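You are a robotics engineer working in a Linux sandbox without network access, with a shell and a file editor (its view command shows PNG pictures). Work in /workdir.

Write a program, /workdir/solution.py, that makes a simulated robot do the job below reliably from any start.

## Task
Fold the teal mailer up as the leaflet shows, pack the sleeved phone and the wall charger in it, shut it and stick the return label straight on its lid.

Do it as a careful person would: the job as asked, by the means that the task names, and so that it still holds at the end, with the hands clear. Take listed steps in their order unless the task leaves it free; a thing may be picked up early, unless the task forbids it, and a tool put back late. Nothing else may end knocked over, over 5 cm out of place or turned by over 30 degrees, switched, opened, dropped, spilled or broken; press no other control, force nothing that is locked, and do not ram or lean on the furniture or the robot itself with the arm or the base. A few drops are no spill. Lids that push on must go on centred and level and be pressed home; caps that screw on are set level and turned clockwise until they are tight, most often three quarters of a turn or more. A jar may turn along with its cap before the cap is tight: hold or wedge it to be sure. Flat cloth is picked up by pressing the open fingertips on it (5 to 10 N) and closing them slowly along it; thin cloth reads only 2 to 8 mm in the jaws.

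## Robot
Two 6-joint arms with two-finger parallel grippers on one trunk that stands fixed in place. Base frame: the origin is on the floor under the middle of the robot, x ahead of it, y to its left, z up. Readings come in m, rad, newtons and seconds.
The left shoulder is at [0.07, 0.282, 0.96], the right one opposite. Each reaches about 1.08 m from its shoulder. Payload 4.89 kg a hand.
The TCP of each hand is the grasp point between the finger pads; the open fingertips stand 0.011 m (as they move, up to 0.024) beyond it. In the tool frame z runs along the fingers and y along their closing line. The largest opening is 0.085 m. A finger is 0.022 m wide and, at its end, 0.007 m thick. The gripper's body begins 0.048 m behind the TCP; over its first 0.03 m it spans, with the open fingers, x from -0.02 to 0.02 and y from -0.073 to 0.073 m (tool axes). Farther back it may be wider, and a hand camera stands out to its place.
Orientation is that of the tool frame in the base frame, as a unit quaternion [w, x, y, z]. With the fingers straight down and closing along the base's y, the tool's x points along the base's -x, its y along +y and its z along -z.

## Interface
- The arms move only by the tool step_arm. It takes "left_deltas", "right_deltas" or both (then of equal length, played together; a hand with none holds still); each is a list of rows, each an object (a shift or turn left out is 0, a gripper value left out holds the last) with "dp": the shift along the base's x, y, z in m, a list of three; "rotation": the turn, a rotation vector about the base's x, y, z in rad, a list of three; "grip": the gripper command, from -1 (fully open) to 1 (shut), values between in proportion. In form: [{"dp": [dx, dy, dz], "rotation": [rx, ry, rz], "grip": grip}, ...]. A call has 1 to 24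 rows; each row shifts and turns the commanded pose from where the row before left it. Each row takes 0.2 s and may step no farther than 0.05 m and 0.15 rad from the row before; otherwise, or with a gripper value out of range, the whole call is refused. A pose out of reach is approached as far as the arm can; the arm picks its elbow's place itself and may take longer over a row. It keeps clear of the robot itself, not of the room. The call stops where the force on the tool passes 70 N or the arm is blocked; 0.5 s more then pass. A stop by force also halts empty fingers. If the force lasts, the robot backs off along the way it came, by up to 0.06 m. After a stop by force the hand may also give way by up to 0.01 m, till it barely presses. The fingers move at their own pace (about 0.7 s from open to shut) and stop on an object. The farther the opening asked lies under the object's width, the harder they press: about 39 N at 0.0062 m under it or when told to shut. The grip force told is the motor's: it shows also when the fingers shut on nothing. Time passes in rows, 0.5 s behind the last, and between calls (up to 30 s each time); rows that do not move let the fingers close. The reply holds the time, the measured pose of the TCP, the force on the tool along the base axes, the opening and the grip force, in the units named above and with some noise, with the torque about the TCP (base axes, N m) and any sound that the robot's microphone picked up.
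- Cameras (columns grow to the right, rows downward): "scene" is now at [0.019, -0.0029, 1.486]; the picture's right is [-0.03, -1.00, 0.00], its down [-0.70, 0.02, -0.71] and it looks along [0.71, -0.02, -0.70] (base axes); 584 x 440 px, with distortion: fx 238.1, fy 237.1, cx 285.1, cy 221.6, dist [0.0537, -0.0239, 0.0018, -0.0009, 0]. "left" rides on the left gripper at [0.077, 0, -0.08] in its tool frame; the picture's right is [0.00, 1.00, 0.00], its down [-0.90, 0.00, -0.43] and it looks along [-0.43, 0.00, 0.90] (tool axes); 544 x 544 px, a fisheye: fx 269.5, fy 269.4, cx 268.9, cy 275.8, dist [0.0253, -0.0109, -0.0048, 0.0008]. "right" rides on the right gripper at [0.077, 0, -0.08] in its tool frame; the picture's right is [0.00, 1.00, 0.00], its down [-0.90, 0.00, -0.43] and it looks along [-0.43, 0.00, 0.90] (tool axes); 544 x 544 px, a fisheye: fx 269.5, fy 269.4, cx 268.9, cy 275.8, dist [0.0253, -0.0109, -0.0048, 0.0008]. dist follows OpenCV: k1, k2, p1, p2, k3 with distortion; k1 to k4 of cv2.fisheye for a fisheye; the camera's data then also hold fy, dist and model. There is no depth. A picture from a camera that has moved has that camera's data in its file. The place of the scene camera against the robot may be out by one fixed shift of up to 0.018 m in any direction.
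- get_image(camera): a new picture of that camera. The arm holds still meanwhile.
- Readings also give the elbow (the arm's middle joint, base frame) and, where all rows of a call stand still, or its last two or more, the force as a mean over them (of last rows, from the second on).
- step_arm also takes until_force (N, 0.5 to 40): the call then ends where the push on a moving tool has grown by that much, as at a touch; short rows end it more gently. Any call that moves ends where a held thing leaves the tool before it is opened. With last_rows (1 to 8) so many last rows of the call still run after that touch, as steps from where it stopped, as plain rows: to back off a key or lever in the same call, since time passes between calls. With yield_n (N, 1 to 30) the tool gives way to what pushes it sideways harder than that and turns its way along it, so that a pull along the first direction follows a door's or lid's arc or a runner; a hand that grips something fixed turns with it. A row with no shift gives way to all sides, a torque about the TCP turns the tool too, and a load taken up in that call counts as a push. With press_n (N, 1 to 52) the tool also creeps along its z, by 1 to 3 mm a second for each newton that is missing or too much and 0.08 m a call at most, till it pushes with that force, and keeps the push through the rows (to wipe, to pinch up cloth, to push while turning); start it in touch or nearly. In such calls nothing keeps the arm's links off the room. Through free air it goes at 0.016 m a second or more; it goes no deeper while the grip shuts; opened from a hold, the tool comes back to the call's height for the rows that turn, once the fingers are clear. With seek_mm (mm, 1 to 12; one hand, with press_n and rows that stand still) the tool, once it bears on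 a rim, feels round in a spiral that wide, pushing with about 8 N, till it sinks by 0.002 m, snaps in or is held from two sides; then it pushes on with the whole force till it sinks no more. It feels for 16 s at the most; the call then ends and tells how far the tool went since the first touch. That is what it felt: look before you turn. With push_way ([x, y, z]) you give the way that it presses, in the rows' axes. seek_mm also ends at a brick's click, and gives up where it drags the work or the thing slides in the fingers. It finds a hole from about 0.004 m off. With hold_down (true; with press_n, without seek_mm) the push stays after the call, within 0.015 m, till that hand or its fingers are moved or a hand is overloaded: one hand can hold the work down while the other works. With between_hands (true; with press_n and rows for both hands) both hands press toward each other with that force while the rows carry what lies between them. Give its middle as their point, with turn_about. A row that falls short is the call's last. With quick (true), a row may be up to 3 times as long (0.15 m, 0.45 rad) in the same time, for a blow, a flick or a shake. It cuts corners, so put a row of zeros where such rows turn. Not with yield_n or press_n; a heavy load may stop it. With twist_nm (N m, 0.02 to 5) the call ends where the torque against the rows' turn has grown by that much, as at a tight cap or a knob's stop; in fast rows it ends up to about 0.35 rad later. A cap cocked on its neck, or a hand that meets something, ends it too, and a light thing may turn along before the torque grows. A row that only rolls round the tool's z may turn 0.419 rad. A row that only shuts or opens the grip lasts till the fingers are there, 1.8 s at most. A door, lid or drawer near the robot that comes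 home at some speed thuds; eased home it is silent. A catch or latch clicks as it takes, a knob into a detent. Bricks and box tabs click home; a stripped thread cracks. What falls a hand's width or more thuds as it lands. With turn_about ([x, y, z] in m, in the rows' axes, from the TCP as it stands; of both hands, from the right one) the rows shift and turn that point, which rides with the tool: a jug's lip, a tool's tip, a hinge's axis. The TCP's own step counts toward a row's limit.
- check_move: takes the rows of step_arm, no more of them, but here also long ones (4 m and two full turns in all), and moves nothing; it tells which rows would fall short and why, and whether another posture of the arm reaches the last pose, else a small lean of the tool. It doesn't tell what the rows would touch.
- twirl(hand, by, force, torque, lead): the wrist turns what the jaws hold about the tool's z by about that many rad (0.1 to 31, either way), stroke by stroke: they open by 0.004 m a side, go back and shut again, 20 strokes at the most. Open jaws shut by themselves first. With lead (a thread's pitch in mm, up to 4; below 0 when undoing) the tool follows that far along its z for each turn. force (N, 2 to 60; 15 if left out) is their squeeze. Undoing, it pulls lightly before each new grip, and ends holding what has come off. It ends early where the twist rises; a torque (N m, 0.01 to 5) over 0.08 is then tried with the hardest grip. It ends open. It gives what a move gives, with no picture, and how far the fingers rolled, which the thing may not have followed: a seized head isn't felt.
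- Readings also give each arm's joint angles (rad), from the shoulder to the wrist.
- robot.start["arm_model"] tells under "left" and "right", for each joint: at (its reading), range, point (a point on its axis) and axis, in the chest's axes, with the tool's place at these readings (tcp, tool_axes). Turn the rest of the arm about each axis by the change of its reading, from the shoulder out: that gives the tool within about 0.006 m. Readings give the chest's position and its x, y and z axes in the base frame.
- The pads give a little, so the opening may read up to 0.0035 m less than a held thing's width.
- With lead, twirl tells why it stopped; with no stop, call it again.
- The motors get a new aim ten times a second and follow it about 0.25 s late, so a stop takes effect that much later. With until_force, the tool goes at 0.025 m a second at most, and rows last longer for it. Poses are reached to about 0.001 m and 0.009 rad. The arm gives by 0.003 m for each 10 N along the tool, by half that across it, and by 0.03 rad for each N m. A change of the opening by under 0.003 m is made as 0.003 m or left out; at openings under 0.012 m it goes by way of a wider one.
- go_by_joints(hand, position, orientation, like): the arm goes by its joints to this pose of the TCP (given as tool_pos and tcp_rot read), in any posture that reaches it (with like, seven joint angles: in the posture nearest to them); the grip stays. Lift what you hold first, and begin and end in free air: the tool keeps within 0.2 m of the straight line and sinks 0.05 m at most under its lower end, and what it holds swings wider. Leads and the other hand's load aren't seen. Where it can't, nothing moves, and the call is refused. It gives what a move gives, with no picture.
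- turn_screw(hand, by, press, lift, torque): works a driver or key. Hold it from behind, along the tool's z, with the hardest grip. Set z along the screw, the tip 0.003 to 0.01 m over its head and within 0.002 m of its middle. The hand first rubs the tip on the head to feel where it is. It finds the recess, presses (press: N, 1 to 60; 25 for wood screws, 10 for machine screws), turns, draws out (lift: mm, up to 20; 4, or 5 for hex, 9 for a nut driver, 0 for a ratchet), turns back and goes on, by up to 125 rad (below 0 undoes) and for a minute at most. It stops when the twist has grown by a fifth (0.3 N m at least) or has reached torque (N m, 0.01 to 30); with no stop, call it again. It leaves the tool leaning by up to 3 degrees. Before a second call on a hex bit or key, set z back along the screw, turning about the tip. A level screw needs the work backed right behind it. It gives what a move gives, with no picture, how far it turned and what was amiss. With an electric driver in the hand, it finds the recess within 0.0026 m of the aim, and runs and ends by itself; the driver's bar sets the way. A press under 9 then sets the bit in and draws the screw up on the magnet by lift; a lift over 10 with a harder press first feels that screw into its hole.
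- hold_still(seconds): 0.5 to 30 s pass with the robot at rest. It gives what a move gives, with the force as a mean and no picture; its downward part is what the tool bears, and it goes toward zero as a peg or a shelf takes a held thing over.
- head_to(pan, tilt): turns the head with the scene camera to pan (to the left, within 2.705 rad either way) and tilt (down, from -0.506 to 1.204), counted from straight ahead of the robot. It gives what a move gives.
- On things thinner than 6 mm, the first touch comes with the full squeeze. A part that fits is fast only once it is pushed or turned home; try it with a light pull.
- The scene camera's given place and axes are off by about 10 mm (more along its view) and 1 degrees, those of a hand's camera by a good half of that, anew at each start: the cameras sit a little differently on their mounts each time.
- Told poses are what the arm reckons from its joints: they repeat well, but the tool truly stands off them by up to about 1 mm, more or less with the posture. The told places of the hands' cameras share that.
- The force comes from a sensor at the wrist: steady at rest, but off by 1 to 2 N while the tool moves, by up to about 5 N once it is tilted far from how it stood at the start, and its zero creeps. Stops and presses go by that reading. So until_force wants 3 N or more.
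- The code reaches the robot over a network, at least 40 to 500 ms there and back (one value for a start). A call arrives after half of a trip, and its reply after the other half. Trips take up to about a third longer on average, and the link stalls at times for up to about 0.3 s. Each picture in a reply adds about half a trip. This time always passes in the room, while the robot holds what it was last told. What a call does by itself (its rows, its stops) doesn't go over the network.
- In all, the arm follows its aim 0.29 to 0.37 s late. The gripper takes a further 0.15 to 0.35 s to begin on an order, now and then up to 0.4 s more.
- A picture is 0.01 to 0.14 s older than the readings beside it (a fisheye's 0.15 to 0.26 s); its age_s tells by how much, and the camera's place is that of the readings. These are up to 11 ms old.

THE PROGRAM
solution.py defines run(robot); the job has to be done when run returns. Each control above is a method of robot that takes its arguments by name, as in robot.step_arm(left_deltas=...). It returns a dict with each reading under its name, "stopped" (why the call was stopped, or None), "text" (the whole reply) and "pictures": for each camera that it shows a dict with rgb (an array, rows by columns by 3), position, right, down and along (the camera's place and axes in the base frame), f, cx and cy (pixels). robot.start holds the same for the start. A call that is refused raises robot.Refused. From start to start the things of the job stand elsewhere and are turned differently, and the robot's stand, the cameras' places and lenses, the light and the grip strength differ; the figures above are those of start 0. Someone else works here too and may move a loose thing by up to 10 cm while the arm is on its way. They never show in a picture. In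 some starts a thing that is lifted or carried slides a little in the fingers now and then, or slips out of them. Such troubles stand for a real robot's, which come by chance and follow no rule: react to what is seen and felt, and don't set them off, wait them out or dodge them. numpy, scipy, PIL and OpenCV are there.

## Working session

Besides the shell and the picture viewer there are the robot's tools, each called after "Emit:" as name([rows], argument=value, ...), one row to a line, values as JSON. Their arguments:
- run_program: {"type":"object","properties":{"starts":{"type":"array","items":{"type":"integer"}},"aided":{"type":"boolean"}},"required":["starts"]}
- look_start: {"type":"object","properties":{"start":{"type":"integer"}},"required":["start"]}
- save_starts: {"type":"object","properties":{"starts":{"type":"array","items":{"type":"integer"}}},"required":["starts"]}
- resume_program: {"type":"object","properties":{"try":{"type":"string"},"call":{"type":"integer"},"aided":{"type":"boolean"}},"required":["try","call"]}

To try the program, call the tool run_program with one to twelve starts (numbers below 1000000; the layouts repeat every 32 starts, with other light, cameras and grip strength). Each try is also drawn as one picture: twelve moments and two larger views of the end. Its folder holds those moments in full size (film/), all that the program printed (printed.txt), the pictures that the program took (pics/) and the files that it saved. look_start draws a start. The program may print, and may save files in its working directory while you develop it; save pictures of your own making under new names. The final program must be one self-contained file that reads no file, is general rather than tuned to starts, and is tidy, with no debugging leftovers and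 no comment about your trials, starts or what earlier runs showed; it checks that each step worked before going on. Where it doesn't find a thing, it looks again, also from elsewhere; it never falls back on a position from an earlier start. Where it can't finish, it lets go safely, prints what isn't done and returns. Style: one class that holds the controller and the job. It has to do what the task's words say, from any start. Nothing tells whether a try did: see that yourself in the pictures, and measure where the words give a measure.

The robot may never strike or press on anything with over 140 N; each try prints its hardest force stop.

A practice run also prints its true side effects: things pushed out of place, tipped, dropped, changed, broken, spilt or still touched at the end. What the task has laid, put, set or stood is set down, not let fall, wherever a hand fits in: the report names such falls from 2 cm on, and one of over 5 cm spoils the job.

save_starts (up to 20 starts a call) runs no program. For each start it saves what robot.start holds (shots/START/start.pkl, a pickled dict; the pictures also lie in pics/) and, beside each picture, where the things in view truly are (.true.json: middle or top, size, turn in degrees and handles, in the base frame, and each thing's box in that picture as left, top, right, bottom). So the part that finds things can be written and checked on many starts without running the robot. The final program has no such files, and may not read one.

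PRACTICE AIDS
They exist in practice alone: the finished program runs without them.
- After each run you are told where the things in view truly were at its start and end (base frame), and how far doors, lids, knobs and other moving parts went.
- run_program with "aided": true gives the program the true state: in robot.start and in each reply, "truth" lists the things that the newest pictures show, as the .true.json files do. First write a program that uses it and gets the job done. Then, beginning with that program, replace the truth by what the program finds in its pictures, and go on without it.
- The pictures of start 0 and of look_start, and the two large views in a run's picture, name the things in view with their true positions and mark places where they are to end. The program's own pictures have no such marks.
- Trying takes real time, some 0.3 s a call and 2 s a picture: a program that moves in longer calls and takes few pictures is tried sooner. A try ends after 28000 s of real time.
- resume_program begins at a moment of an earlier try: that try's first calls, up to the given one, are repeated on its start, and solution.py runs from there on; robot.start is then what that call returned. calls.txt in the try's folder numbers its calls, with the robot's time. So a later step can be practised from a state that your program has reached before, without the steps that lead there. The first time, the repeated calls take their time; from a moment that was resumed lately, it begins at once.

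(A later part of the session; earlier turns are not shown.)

View /workdir/v/a.png

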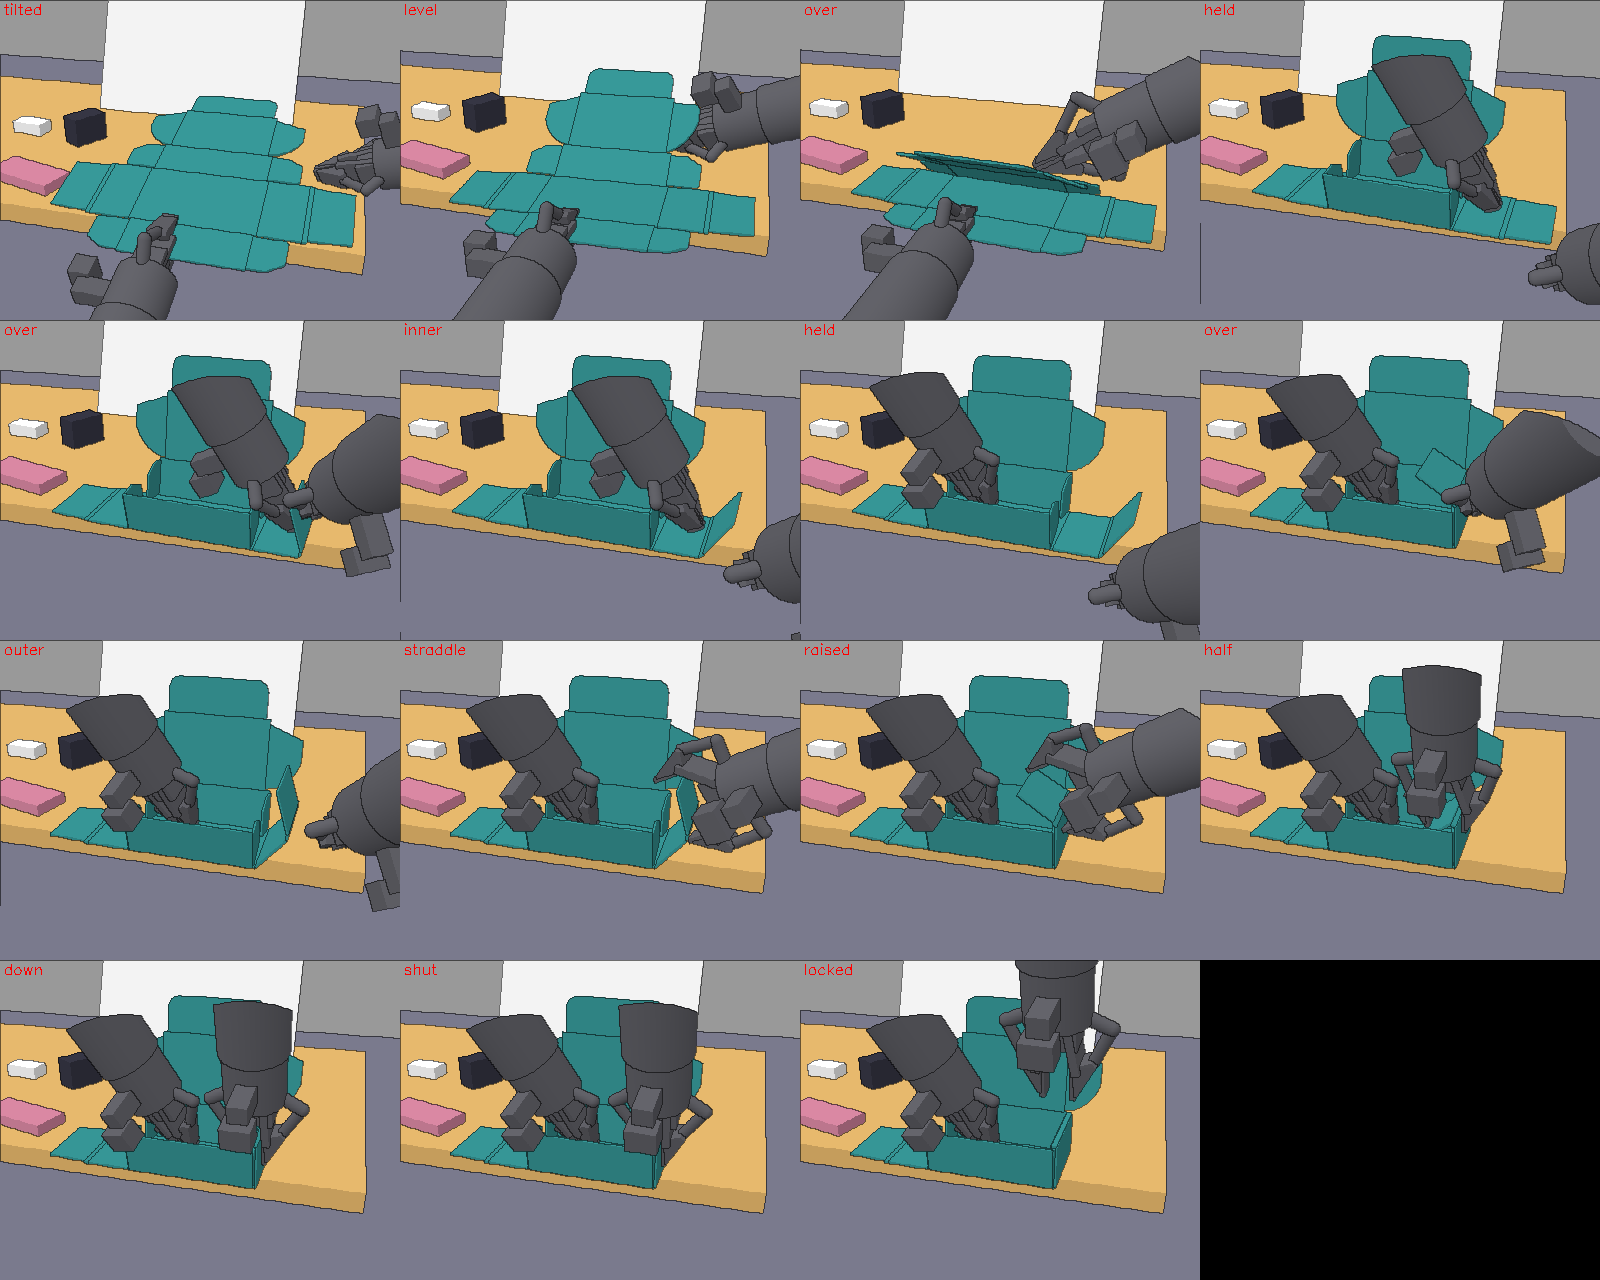

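```bash
cd /workdir; ls; ls runs src dev; wc -l src/* dev/*.py
```

```text
dev
pics
runs
shots
solution.py
src
start0
v
dev:
base0.py
base1.py
cam.py
geo.py
kin.py
layouts.py
lf.py
lsim.py
lt.py
mont.py
t1.py

runs:
003_start0
004_start0
005_start0
006_start0
007_start0
008_start0
009_start0
010_start0
011_start0
012_start0
013_start0
014_start0
015_start0
016_start0
017_start0
018_start0
019_start0
020_start0
021_start0
022_start0

src:
a_head.py
c_motion.py
e_fold.py
z_dev.py
   86 src/a_head.py
  115 src/c_motion.py
  153 src/e_fold.py
   40 src/z_dev.py
   31 dev/base0.py
   87 dev/base1.py
   46 dev/cam.py
   18 dev/geo.py
   27 dev/kin.py
   29 dev/layouts.py
   30 dev/lf.py
  200 dev/lsim.py
   13 dev/lt.py
   11 dev/mont.py
    7 dev/t1.py
  893 total
```

```bash
cd /workdir; cat src/a_head.py src/c_motion.py src/e_fold.py src/z_dev.py
```

```text
"""Folds the teal mailer, packs the phone and the charger, shuts the lid and labels it.

Lengths are in mm and angles in degrees.  The mailer's frame lies on the table under the
middle of its base: x to the right as seen from its front wall, y toward the lid, z up.
"""
from collections import namedtuple

import cv2
import numpy as np
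from scipy.optimize import least_squares
from scipy.spatial.transform import Rotation

HANDS = ('left', 'right')
SIDE = {'left': -1, 'right': 1}
OTHER = {'left': 'right', 'right': 'left'}
X, Y, Z = np.eye(3)
TABLE = 740.0
CARD = 3.0
SHUT = 1.5          # opening at which the two fingers work as one without squeezing

# A waypoint of the fingertips; a field left at None stays as it was.
Way = namedtuple('Way', 'tip rot gap speed wait', defaults=(None, None, None, None, 0.0))


class Failed(Exception):
    """A step did not work and cannot be made good."""


def cos(a):
    return np.cos(np.radians(a))


def sin(a):
    return np.sin(np.radians(a))


def wrap(a):
    return (a + 180.0) % 360.0 - 180.0


def unit(v):
    v = np.asarray(v, float)
    return v / np.linalg.norm(v)


def turn(axis, angle):
    return Rotation.from_rotvec(unit(axis) * np.radians(angle)).as_matrix()


def angle_between(a, b):
    return np.degrees(Rotation.from_matrix(a @ b.T).magnitude())


def tool(along, camera):
    """Tool axes with the fingers pointing `along` and the camera on the side `camera`."""
    z = unit(along)
    x = unit(np.asarray(camera, float) - z * np.dot(camera, z))
    return np.column_stack([x, np.cross(z, x), z])


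def span(a, b, step):
    """Values from just after a to b, at most `step` apart."""
    return np.linspace(a, b, int(np.ceil(abs(b - a) / step - 1e-9)) + 1)[1:]


def overhang(gap):
    """How far the fingertips stand beyond the TCP at this opening."""
    return np.sqrt(57.5 ** 2 - (gap / 2 - 5.5) ** 2) - 33.0


def posture(hand, tcp, rot):
    """Heading of the arm, the three wrist angles and the stretch (1 = straight) for a pose."""
    side = -SIDE[hand]
    wrist = tcp - 242.0 * rot[:, 2] - [60.0, 420.0 * side, 960.0]
    heading = np.arctan2(wrist[1], wrist[0]) + side * np.arcsin(min(1.0, 134.0 / np.hypot(*wrist[:2])))
    local = turn(Z, -np.degrees(heading)) @ rot @ turn(Y, 180)
    pitch, swing, roll = Rotation.from_matrix(local).as_euler('YXZ', degrees=True)
    ahead = wrist @ [np.cos(heading), np.sin(heading), 0.0] - 100.0 * cos(pitch)
    stretch = np.hypot(ahead, wrist[2] + 100.0 * sin(pitch)) / 817.0
    return np.array([np.degrees(heading), pitch, swing, roll]), stretch


def orientation(angles):
    """The tool axes that go with the angles of `posture`."""
    local = Rotation.from_euler('YXZ', angles[1:], degrees=True).as_matrix()
    return turn(Z, angles[0]) @ local @ turn(Y, 180)


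class MailerJob:
    """The controller and the job."""

    def __init__(self, robot):
        self.robot = robot
        self.now = robot.start
        self.aim = {hand: self.measured(hand) for hand in HANDS}
        self.origin, self.axes = np.zeros(3), np.eye(3)
        self.angles = {}

    # ------------------------------------------------------------------ readings

    def measured(self, hand):
        w, x, y, z = self.now[hand + '_tcp_rot']
        rot = Rotation.from_quat([x, y, z, w]).as_matrix()
        gap = float(np.clip(self.gap(hand), 0.0, 85.0))
        return Way(1000.0 * np.asarray(self.now[hand + '_tool_pos']) + overhang(gap) * rot[:, 2], rot, gap)

    def gap(self, hand):
        return 1000.0 * self.now[hand + '_opening']

    def force(self, hand):
        return np.asarray(self.now[hand + '_contact_force'], float)

    # ------------------------------------------------------------------ the mailer's frame

    def world(self, point):
        return self.origin + self.axes @ np.asarray(point, float)

    def local(self, point):
        return (np.asarray(point, float) - self.origin) @ self.axes

    def at(self, point, rot=None, gap=None, speed=None):
        """A waypoint given in the mailer's frame."""
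        return Way(self.world(point), None if rot is None else self.axes @ rot, gap, speed)

    # ------------------------------------------------------------------ motion

    def sample(self, hand, path, speed):
        """The aim after each row along a path of waypoints."""
        last, out = self.aim[hand], []
        for way in path:
            goal = Way(*(old if new is None else new for old, new in zip(last[:3], way[:3])))
            ends = [w.tip - overhang(w.gap) * w.rot[:, 2] for w in (last, goal)]
            swing = Rotation.from_matrix(goal.rot @ last.rot.T).as_rotvec()
            a, b = posture(hand, ends[0], last.rot)[0], posture(hand, ends[1], goal.rot)[0]
            by_joints = np.abs(b - a).max() > 40.0
            rows = int(np.ceil(np.linalg.norm(goal.tip - last.tip) / (0.2 * (way.speed or speed)) - 1e-6))
            rows = max(rows, int(np.ceil(np.linalg.norm(swing) / 0.145)), int(goal.gap != last.gap))
            while rows:
                part = [last]
                for t in np.arange(1, rows + 1) / rows:
                    rot = orientation(a + t * (b - a)) if by_joints else \
                        Rotation.from_rotvec(t * swing).as_matrix() @ last.rot
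                    gap = goal.gap if min(goal.gap, last.gap) < 15.0 else last.gap + t * (goal.gap - last.gap)
                    part.append(Way(last.tip + t * (goal.tip - last.tip), rot, gap))
                steps = [self.row(p, q) for p, q in zip(part, part[1:])]
                if all(np.linalg.norm(s['dp']) < 0.0495 and np.linalg.norm(s['rotation']) < 0.149 for s in steps):
                    out += part[1:]
                    break
                rows += 1
            out += [goal] * int(round(way.wait / 0.2))
            last = goal
        return out

    @staticmethod
    def row(old, new):
        shift = new.tip - overhang(new.gap) * new.rot[:, 2] - old.tip + overhang(old.gap) * old.rot[:, 2]
        row = dict(dp=(shift / 1000.0).tolist(),
                   rotation=Rotation.from_matrix(new.rot @ old.rot.T).as_rotvec().tolist())
        if new.gap != old.gap:
            row['grip'] = float(np.clip(1.0 - new.gap / 42.5, -1.0, 1.0))
        return row

    def move(self, paths, speed=240.0, touch=None):
        """Takes the hands along their paths together; tells why it stopped early, if it did."""
        aims = {hand: self.sample(hand, path, speed) for hand, path in paths.items()}
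        aims = {hand: rows for hand, rows in aims.items() if rows}
        total = max(map(len, aims.values()), default=0)
        for first in range(0, total, 24):
            count, call = min(24, total - first), {}
            for hand, rows in aims.items():
                if first < len(rows):
                    part = [self.aim[hand]] + (rows + rows[-1:] * total)[first:first + count]
                    call[hand + '_deltas'] = [self.row(p, q) for p, q in zip(part, part[1:])]
                    self.aim[hand] = part[-1]
            if touch:
                call['until_force'] = touch
            self.now = self.robot.step_arm(**call)
            stopped = self.now['stopped'] or ('out of reach' if 'out of reach' in self.now['text'] else None)
            if stopped:
                for hand in aims:
                    self.take_measured(hand)
                return stopped
        return None

    def take_measured(self, hand):
        tip, rot, gap = self.measured(hand)[:3]
        keep = self.aim[hand].gap
        self.aim[hand] = Way(tip + (overhang(keep) - overhang(gap)) * rot[:, 2], rot, keep)

    def go(self, hand, path, speed=240.0, touch=None):
        return self.move({hand: path}, speed, touch)

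    def grip(self, hand, gap):
        """Opens or shuts the fingers with the hand at rest, and waits for them."""
        tip, rot, old = self.aim[hand][:3]
        self.now = self.robot.step_arm(**{hand + '_deltas': [dict(grip=float(np.clip(1.0 - gap / 42.5, -1.0, 1.0)))]})
        self.aim[hand] = Way(tip + (overhang(gap) - overhang(old)) * rot[:, 2], rot, gap)
        return self.gap(hand)

    def rest(self, seconds):
        self.now = self.robot.hold_still(seconds=seconds)

    # ------------------------------------------------------------------ folding

    def touching(self, point, normal, rot, **rest):
        """The waypoint at which the shut fingertips touch a face at `point`, from the side `normal`."""
        normal = np.asarray(normal, float)
        stand_off = 11.0 * abs(rot[:, 0] @ normal) + 7.3 * abs(rot[:, 1] @ normal)
        return self.at(np.asarray(point, float) + stand_off * normal, rot, **rest)

    def behind(self, hinge, outward, angle, reach, rot, **rest):
        """The fingertips on the outer face of a panel that is folded up by `angle` about a level crease."""
        outward = np.asarray(outward, float)
        normal = sin(angle) * outward - cos(angle) * Z
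        point = np.asarray(hinge, float) + reach * (cos(angle) * outward + sin(angle) * Z) + CARD / 2 * normal
        return self.touching(point, normal, rot, **rest)

    def press_path(self, spot, along, camera):
        """The path on which a hand comes down to hold the card against the table."""
        rot = tool(along, camera)
        tip = self.touching([*spot, CARD], Z, rot).tip
        rot = self.axes @ rot
        return [Way(tip + 90 * Z - 40 * rot[:, 2], rot, SHUT), Way(tip + 10 * Z), Way(tip - 8 * Z, speed=50)]

    def hold_base(self, hand):
        s = SIDE[hand]
        return self.press_path([s * 22, 18], [-s * 0.4, 0.36, -1], [s * 0.3, -1, 0])

    def lift_off(self, hand):
        tip, rot = self.aim[hand][:2]
        return [Way(tip + 14 * Z, speed=80), Way(tip + 100 * Z - 40 * rot[:, 2])]

    def fold_back_wall(self):
        """The left hand clamps the front wall and the base; the right one swings the lid over."""
        clamp = tool(Y, -X)

        def clamp_at(tilt, lift=0.0, depth=0.0):
            return self.at([-30, -43 + depth, 1.5 + lift], turn(X, tilt) @ clamp)

        def under_lid(angle, x=58.0):
            t = min(angle, 90) / 90
            rot = tool([-cos(20 + 12 * t), 0.25 * (1 - t), -sin(20 + 12 * t)], [0, -sin(90 * t), cos(90 * t)])
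            return self.behind([x, 52.5, 1.5], Y, angle, 108, rot)

        self.move({'left': [self.at([-30, -190, 120], clamp, 30), clamp_at(0, 0, -90), clamp_at(0)._replace(speed=120)],
                   'right': [self.at([190, 150, 130], None, SHUT)._replace(rot=under_lid(16).rot), under_lid(16, 150)]})
        self.grip('left', 0)
        self.go('left', [clamp_at(16, 26)], 50)
        self.say('tilted')
        self.go('right', [under_lid(16)], 150)
        self.move({'left': [clamp_at(0), clamp_at(-1.5)], 'right': [Way(wait=0.2), under_lid(28)]}, 40)
        self.say('level')
        self.go('right', [under_lid(a) for a in span(28, 146, 12)] + [Way(wait=3.0)], 130)
        self.say('over')
        self.go('right', [under_lid(a) for a in span(146, 64, 21)] + [under_lid(64, 170)])
        self.grip('left', 30)
        self.go('left', [clamp_at(0, 0, -95)])
        self.say('back wall')

    def fold_front_wall(self):
        finger = tool([0, cos(41), -sin(41)], -Y)

        def under_wall(angle):
            return self.behind([-35, -52.5, 1.5], -Y, angle, 45, finger)

        self.move({'left': [self.at([-35, -150, -22], finger, SHUT), self.at([-35, -125, -22])],
                   'right': [self.at([170, 0, 150])] + self.press_path([25, 24], [-0.5, 0.15, -1], [0.5, -1, 0])})
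        self.say('held')
        self.go('left', [self.at([-35, -97, -20])] + [under_wall(a) for a in span(0, 142, 12)] + [Way(wait=3.0)], 70)
        self.say('over')
        self.go('left', [under_wall(a) for a in span(142, 70, 24)] + [self.at([-60, -120, 60])], 150)
        self.say('front wall')

    def fold_ears(self, hand):
        """One finger sweeps the back ear and then the front ear round, past square."""
        s = SIDE[hand]
        finger = tool([-s * cos(35), 0, -sin(35)], -Y)
        path = [self.at([s * 200, -60, 110], finger, SHUT)]
        for end in (1, -1):
            def behind_ear(angle, height=24.0):
                reach, behind = 34.0, 1.5 + 11 * abs(cos(angle)) + 4 * abs(sin(angle))
                return self.at([s * (84.7 + reach * cos(angle) + behind * sin(angle)),
                                end * (58.0 - reach * sin(angle) + behind * cos(angle)), height])
            path += [self.at([s * 160, end * 90, 40]), self.at([s * 117, end * 90, 24])]
            path += [behind_ear(a)._replace(speed=70) for a in span(0, 164, 21)] + [Way(wait=2.0)]
            self.go(hand, path)
            self.say('over')
            path = [behind_ear(a)._replace(speed=120) for a in span(164, 80, 30)] + [self.at([s * 150, end * 20, 50])]
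        self.go(hand, path)
        self.say('ears')

    def crease_inner_wall(self, hand):
        """The other hand pins the outer wall while a finger turns the inner wall up and over."""
        s, holder = SIDE[hand], OTHER[hand]
        finger = tool([-s * 0.45, 0.62, -0.64], [s * 0.6, -0.8, 0])

        def under_wall(angle):
            y = np.interp(angle, [15, 45], [self.edge - 16, -15])
            return self.behind([s * 150, y, 1.5 + 3 * sin(min(angle, 90))], s * X, angle, 44, finger)

        self.move({hand: [self.at([s * 215, -110, 40], finger, SHUT), self.at([s * 205, -75, -24])],
                   holder: self.lift_off(holder) + self.press_path([s * 128, 5], [s * 0.5, 0.2, -1], -s * X)})
        self.say('held')
        self.go(hand, [self.at([s * 195, self.edge - 16, -24])] + [under_wall(a) for a in span(0, 112, 12)] + [Way(wait=2.5)], 70)
        self.say('over')
        self.go(hand, [under_wall(a) for a in span(112, 45, 24)] + [self.at([s * 200, -100, 20])], 150)
        self.say('inner')

    def raise_outer_wall(self, hand):
        s, holder = SIDE[hand], OTHER[hand]
        finger = tool([-s * 0.45, 0.62, -0.64], [s * 0.6, -0.8, 0])

        def under_wall(angle):
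            y = np.interp(angle, [15, 45], [self.edge - 16, -15])
            return self.behind([s * 88, y, 1.5], s * X, angle, 46, finger)

        self.move({hand: [self.at([s * 165, -85, -24])], holder: self.lift_off(holder) + self.hold_base(holder)})
        self.say('held')
        self.go(hand, [self.at([s * 135, self.edge - 16, -24])] + [under_wall(a) for a in span(0, 94, 12)] + [Way(wait=2.0)], 70)
        self.say('over')
        self.go(hand, [under_wall(a) for a in span(94, 45, 25)] + [self.at([s * 170, -30, 50])], 150)
        self.say('outer')

    def lock_side_wall(self, hand):
        """One finger holds the outer wall up from outside; the other turns the inner wall down to it."""
        s = SIDE[hand]

        def jaws(outside, inside):
            across = np.subtract(outside, inside)
            gap = np.linalg.norm(across)
            along = np.array([s * across[1], 0, -across[0]]) / gap
            x, z = np.add(outside, inside) / 2
            return self.at([s * x, -3, z], tool(along * cos(15) + Y * sin(15), -Y), gap)

        def rolling(angle):
            inside = np.array([82 + 42 * cos(angle) - 1.5 * sin(angle), 61 + 42 * sin(angle) + 1.5 * cos(angle)])
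            return jaws([89.5, min(45, inside[1])], inside)

        def wide(x, z):
            return jaws([x, z], [x - 85 * cos(58), z + 85 * sin(58)])

        self.go(hand, [wide(190, 60), wide(142, 36), wide(126, 34)._replace(speed=80)])
        self.say('straddle')
        self.go(hand, [wide(106, 41), wide(89.5, 45)], 60)
        self.say('raised')
        self.go(hand, [rolling(a) for a in span(135, 210, 10)], 40)
        self.say('half')
        self.go(hand, [rolling(a) for a in span(210, 255, 9)], 25)
        self.say('down')
        self.go(hand, [rolling(270)._replace(gap=6, speed=25), Way(wait=1.0)])
        self.say('shut')
        self.grip(hand, 30)
        self.go(hand, [Way(self.aim[hand].tip - 110 * self.aim[hand].rot[:, 2])])
        self.say('locked')


SHORT={'front wall':'F','back wall':'B','lid':'Lid','tuck flap':'Tuck'}
for s_,S_ in (('left','l'),('right','r')):
    for a_,b_ in (('front ear','FE'),('back ear','BE'),('outer wall','O'),('wall top','T'),('inner wall','I'),('lid wing','W')): SHORT[s_+' '+a_]=S_+b_
np.set_printoptions(precision=1,suppress=True,linewidth=200)
class Spy:
    def __init__(s,r): s.r=r; s.T={}; s.start=r.start; s.Refused=r.Refused; s.note(r.start); s.n=0
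    def note(s,r):
        t=r.get('truth') or []
        s.T.update({x['name']:x for x in (t['things'] if isinstance(t,dict) else t)})
    def __getattr__(s,n):
        f=getattr(s.r,n)
        def g(**kw):
            r=f(**kw); s.note(r); s.n+=1
            if n!='get_image':
                extra=[l for l in r['text'].split('\n') if l and not l.startswith(('left_','right_','clock','chest','head pan','left joints','right joints'))]
                if extra: print('   >>',' | '.join(e[:170] for e in extra))
            return r
        return g
class Dev(MailerJob):
    def __init__(s,robot):
        s.raw=robot; spy=Spy(robot); s.shown={}
        if 'left_tool_pos' not in spy.start: spy.start=spy.hold_still(seconds=0.5)
        super().__init__(spy); s.T=spy.T; s.frames=[]
    def true_frame(s):
        t=s.T['teal mailer']; s.origin=np.array([t['centre'][0]*1000,t['centre'][1]*1000,TABLE]); s.axes=turn(Z,t['yaw'])
        if 'orange silicone pad' in s.T: s.front=s.T['orange silicone pad']['centre'][0]*1000-77
        s.edge=(s.front-s.origin[0])
    def say(s,t=''):
        a={SHORT[n[12:]]:round(float(x['now'])) for n,x in s.T.items() if n[12:] in SHORT}
        ch=' '.join(f'{k}={v}' for k,v in a.items() if abs(v-s.shown.get(k,0))>=1); s.shown.update(a)
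        b=s.T.get('teal mailer'); bx=''
        if b:
            d=s.local(np.array(b['centre'])*1000); dy=wrap(b['yaw']-np.degrees(np.arctan2(s.axes[1,0],s.axes[0,0])))
            bx='box(%.0f %.0f y%.0f t%.0f)'%(d[0],d[1],dy,b['tilt'])
        hs=' '.join('%s(%.0f %.0f %.0f)F(%.0f %.0f %.0f)w%.0f'%(h[0],*s.local(s.measured(h).tip),*(s.force(h)@s.axes),s.gap(h)) for h in HANDS)
        rep=''
        if hasattr(s.raw,'report'): rep='\n        '+s.raw.report(); s.frames.append((t,s.raw.d.qpos.copy()))
        print('%5.1f #%d %s: %s %s %s'%(s.now['clock'],s.robot.n,t,ch,bx,hs)+rep)
```

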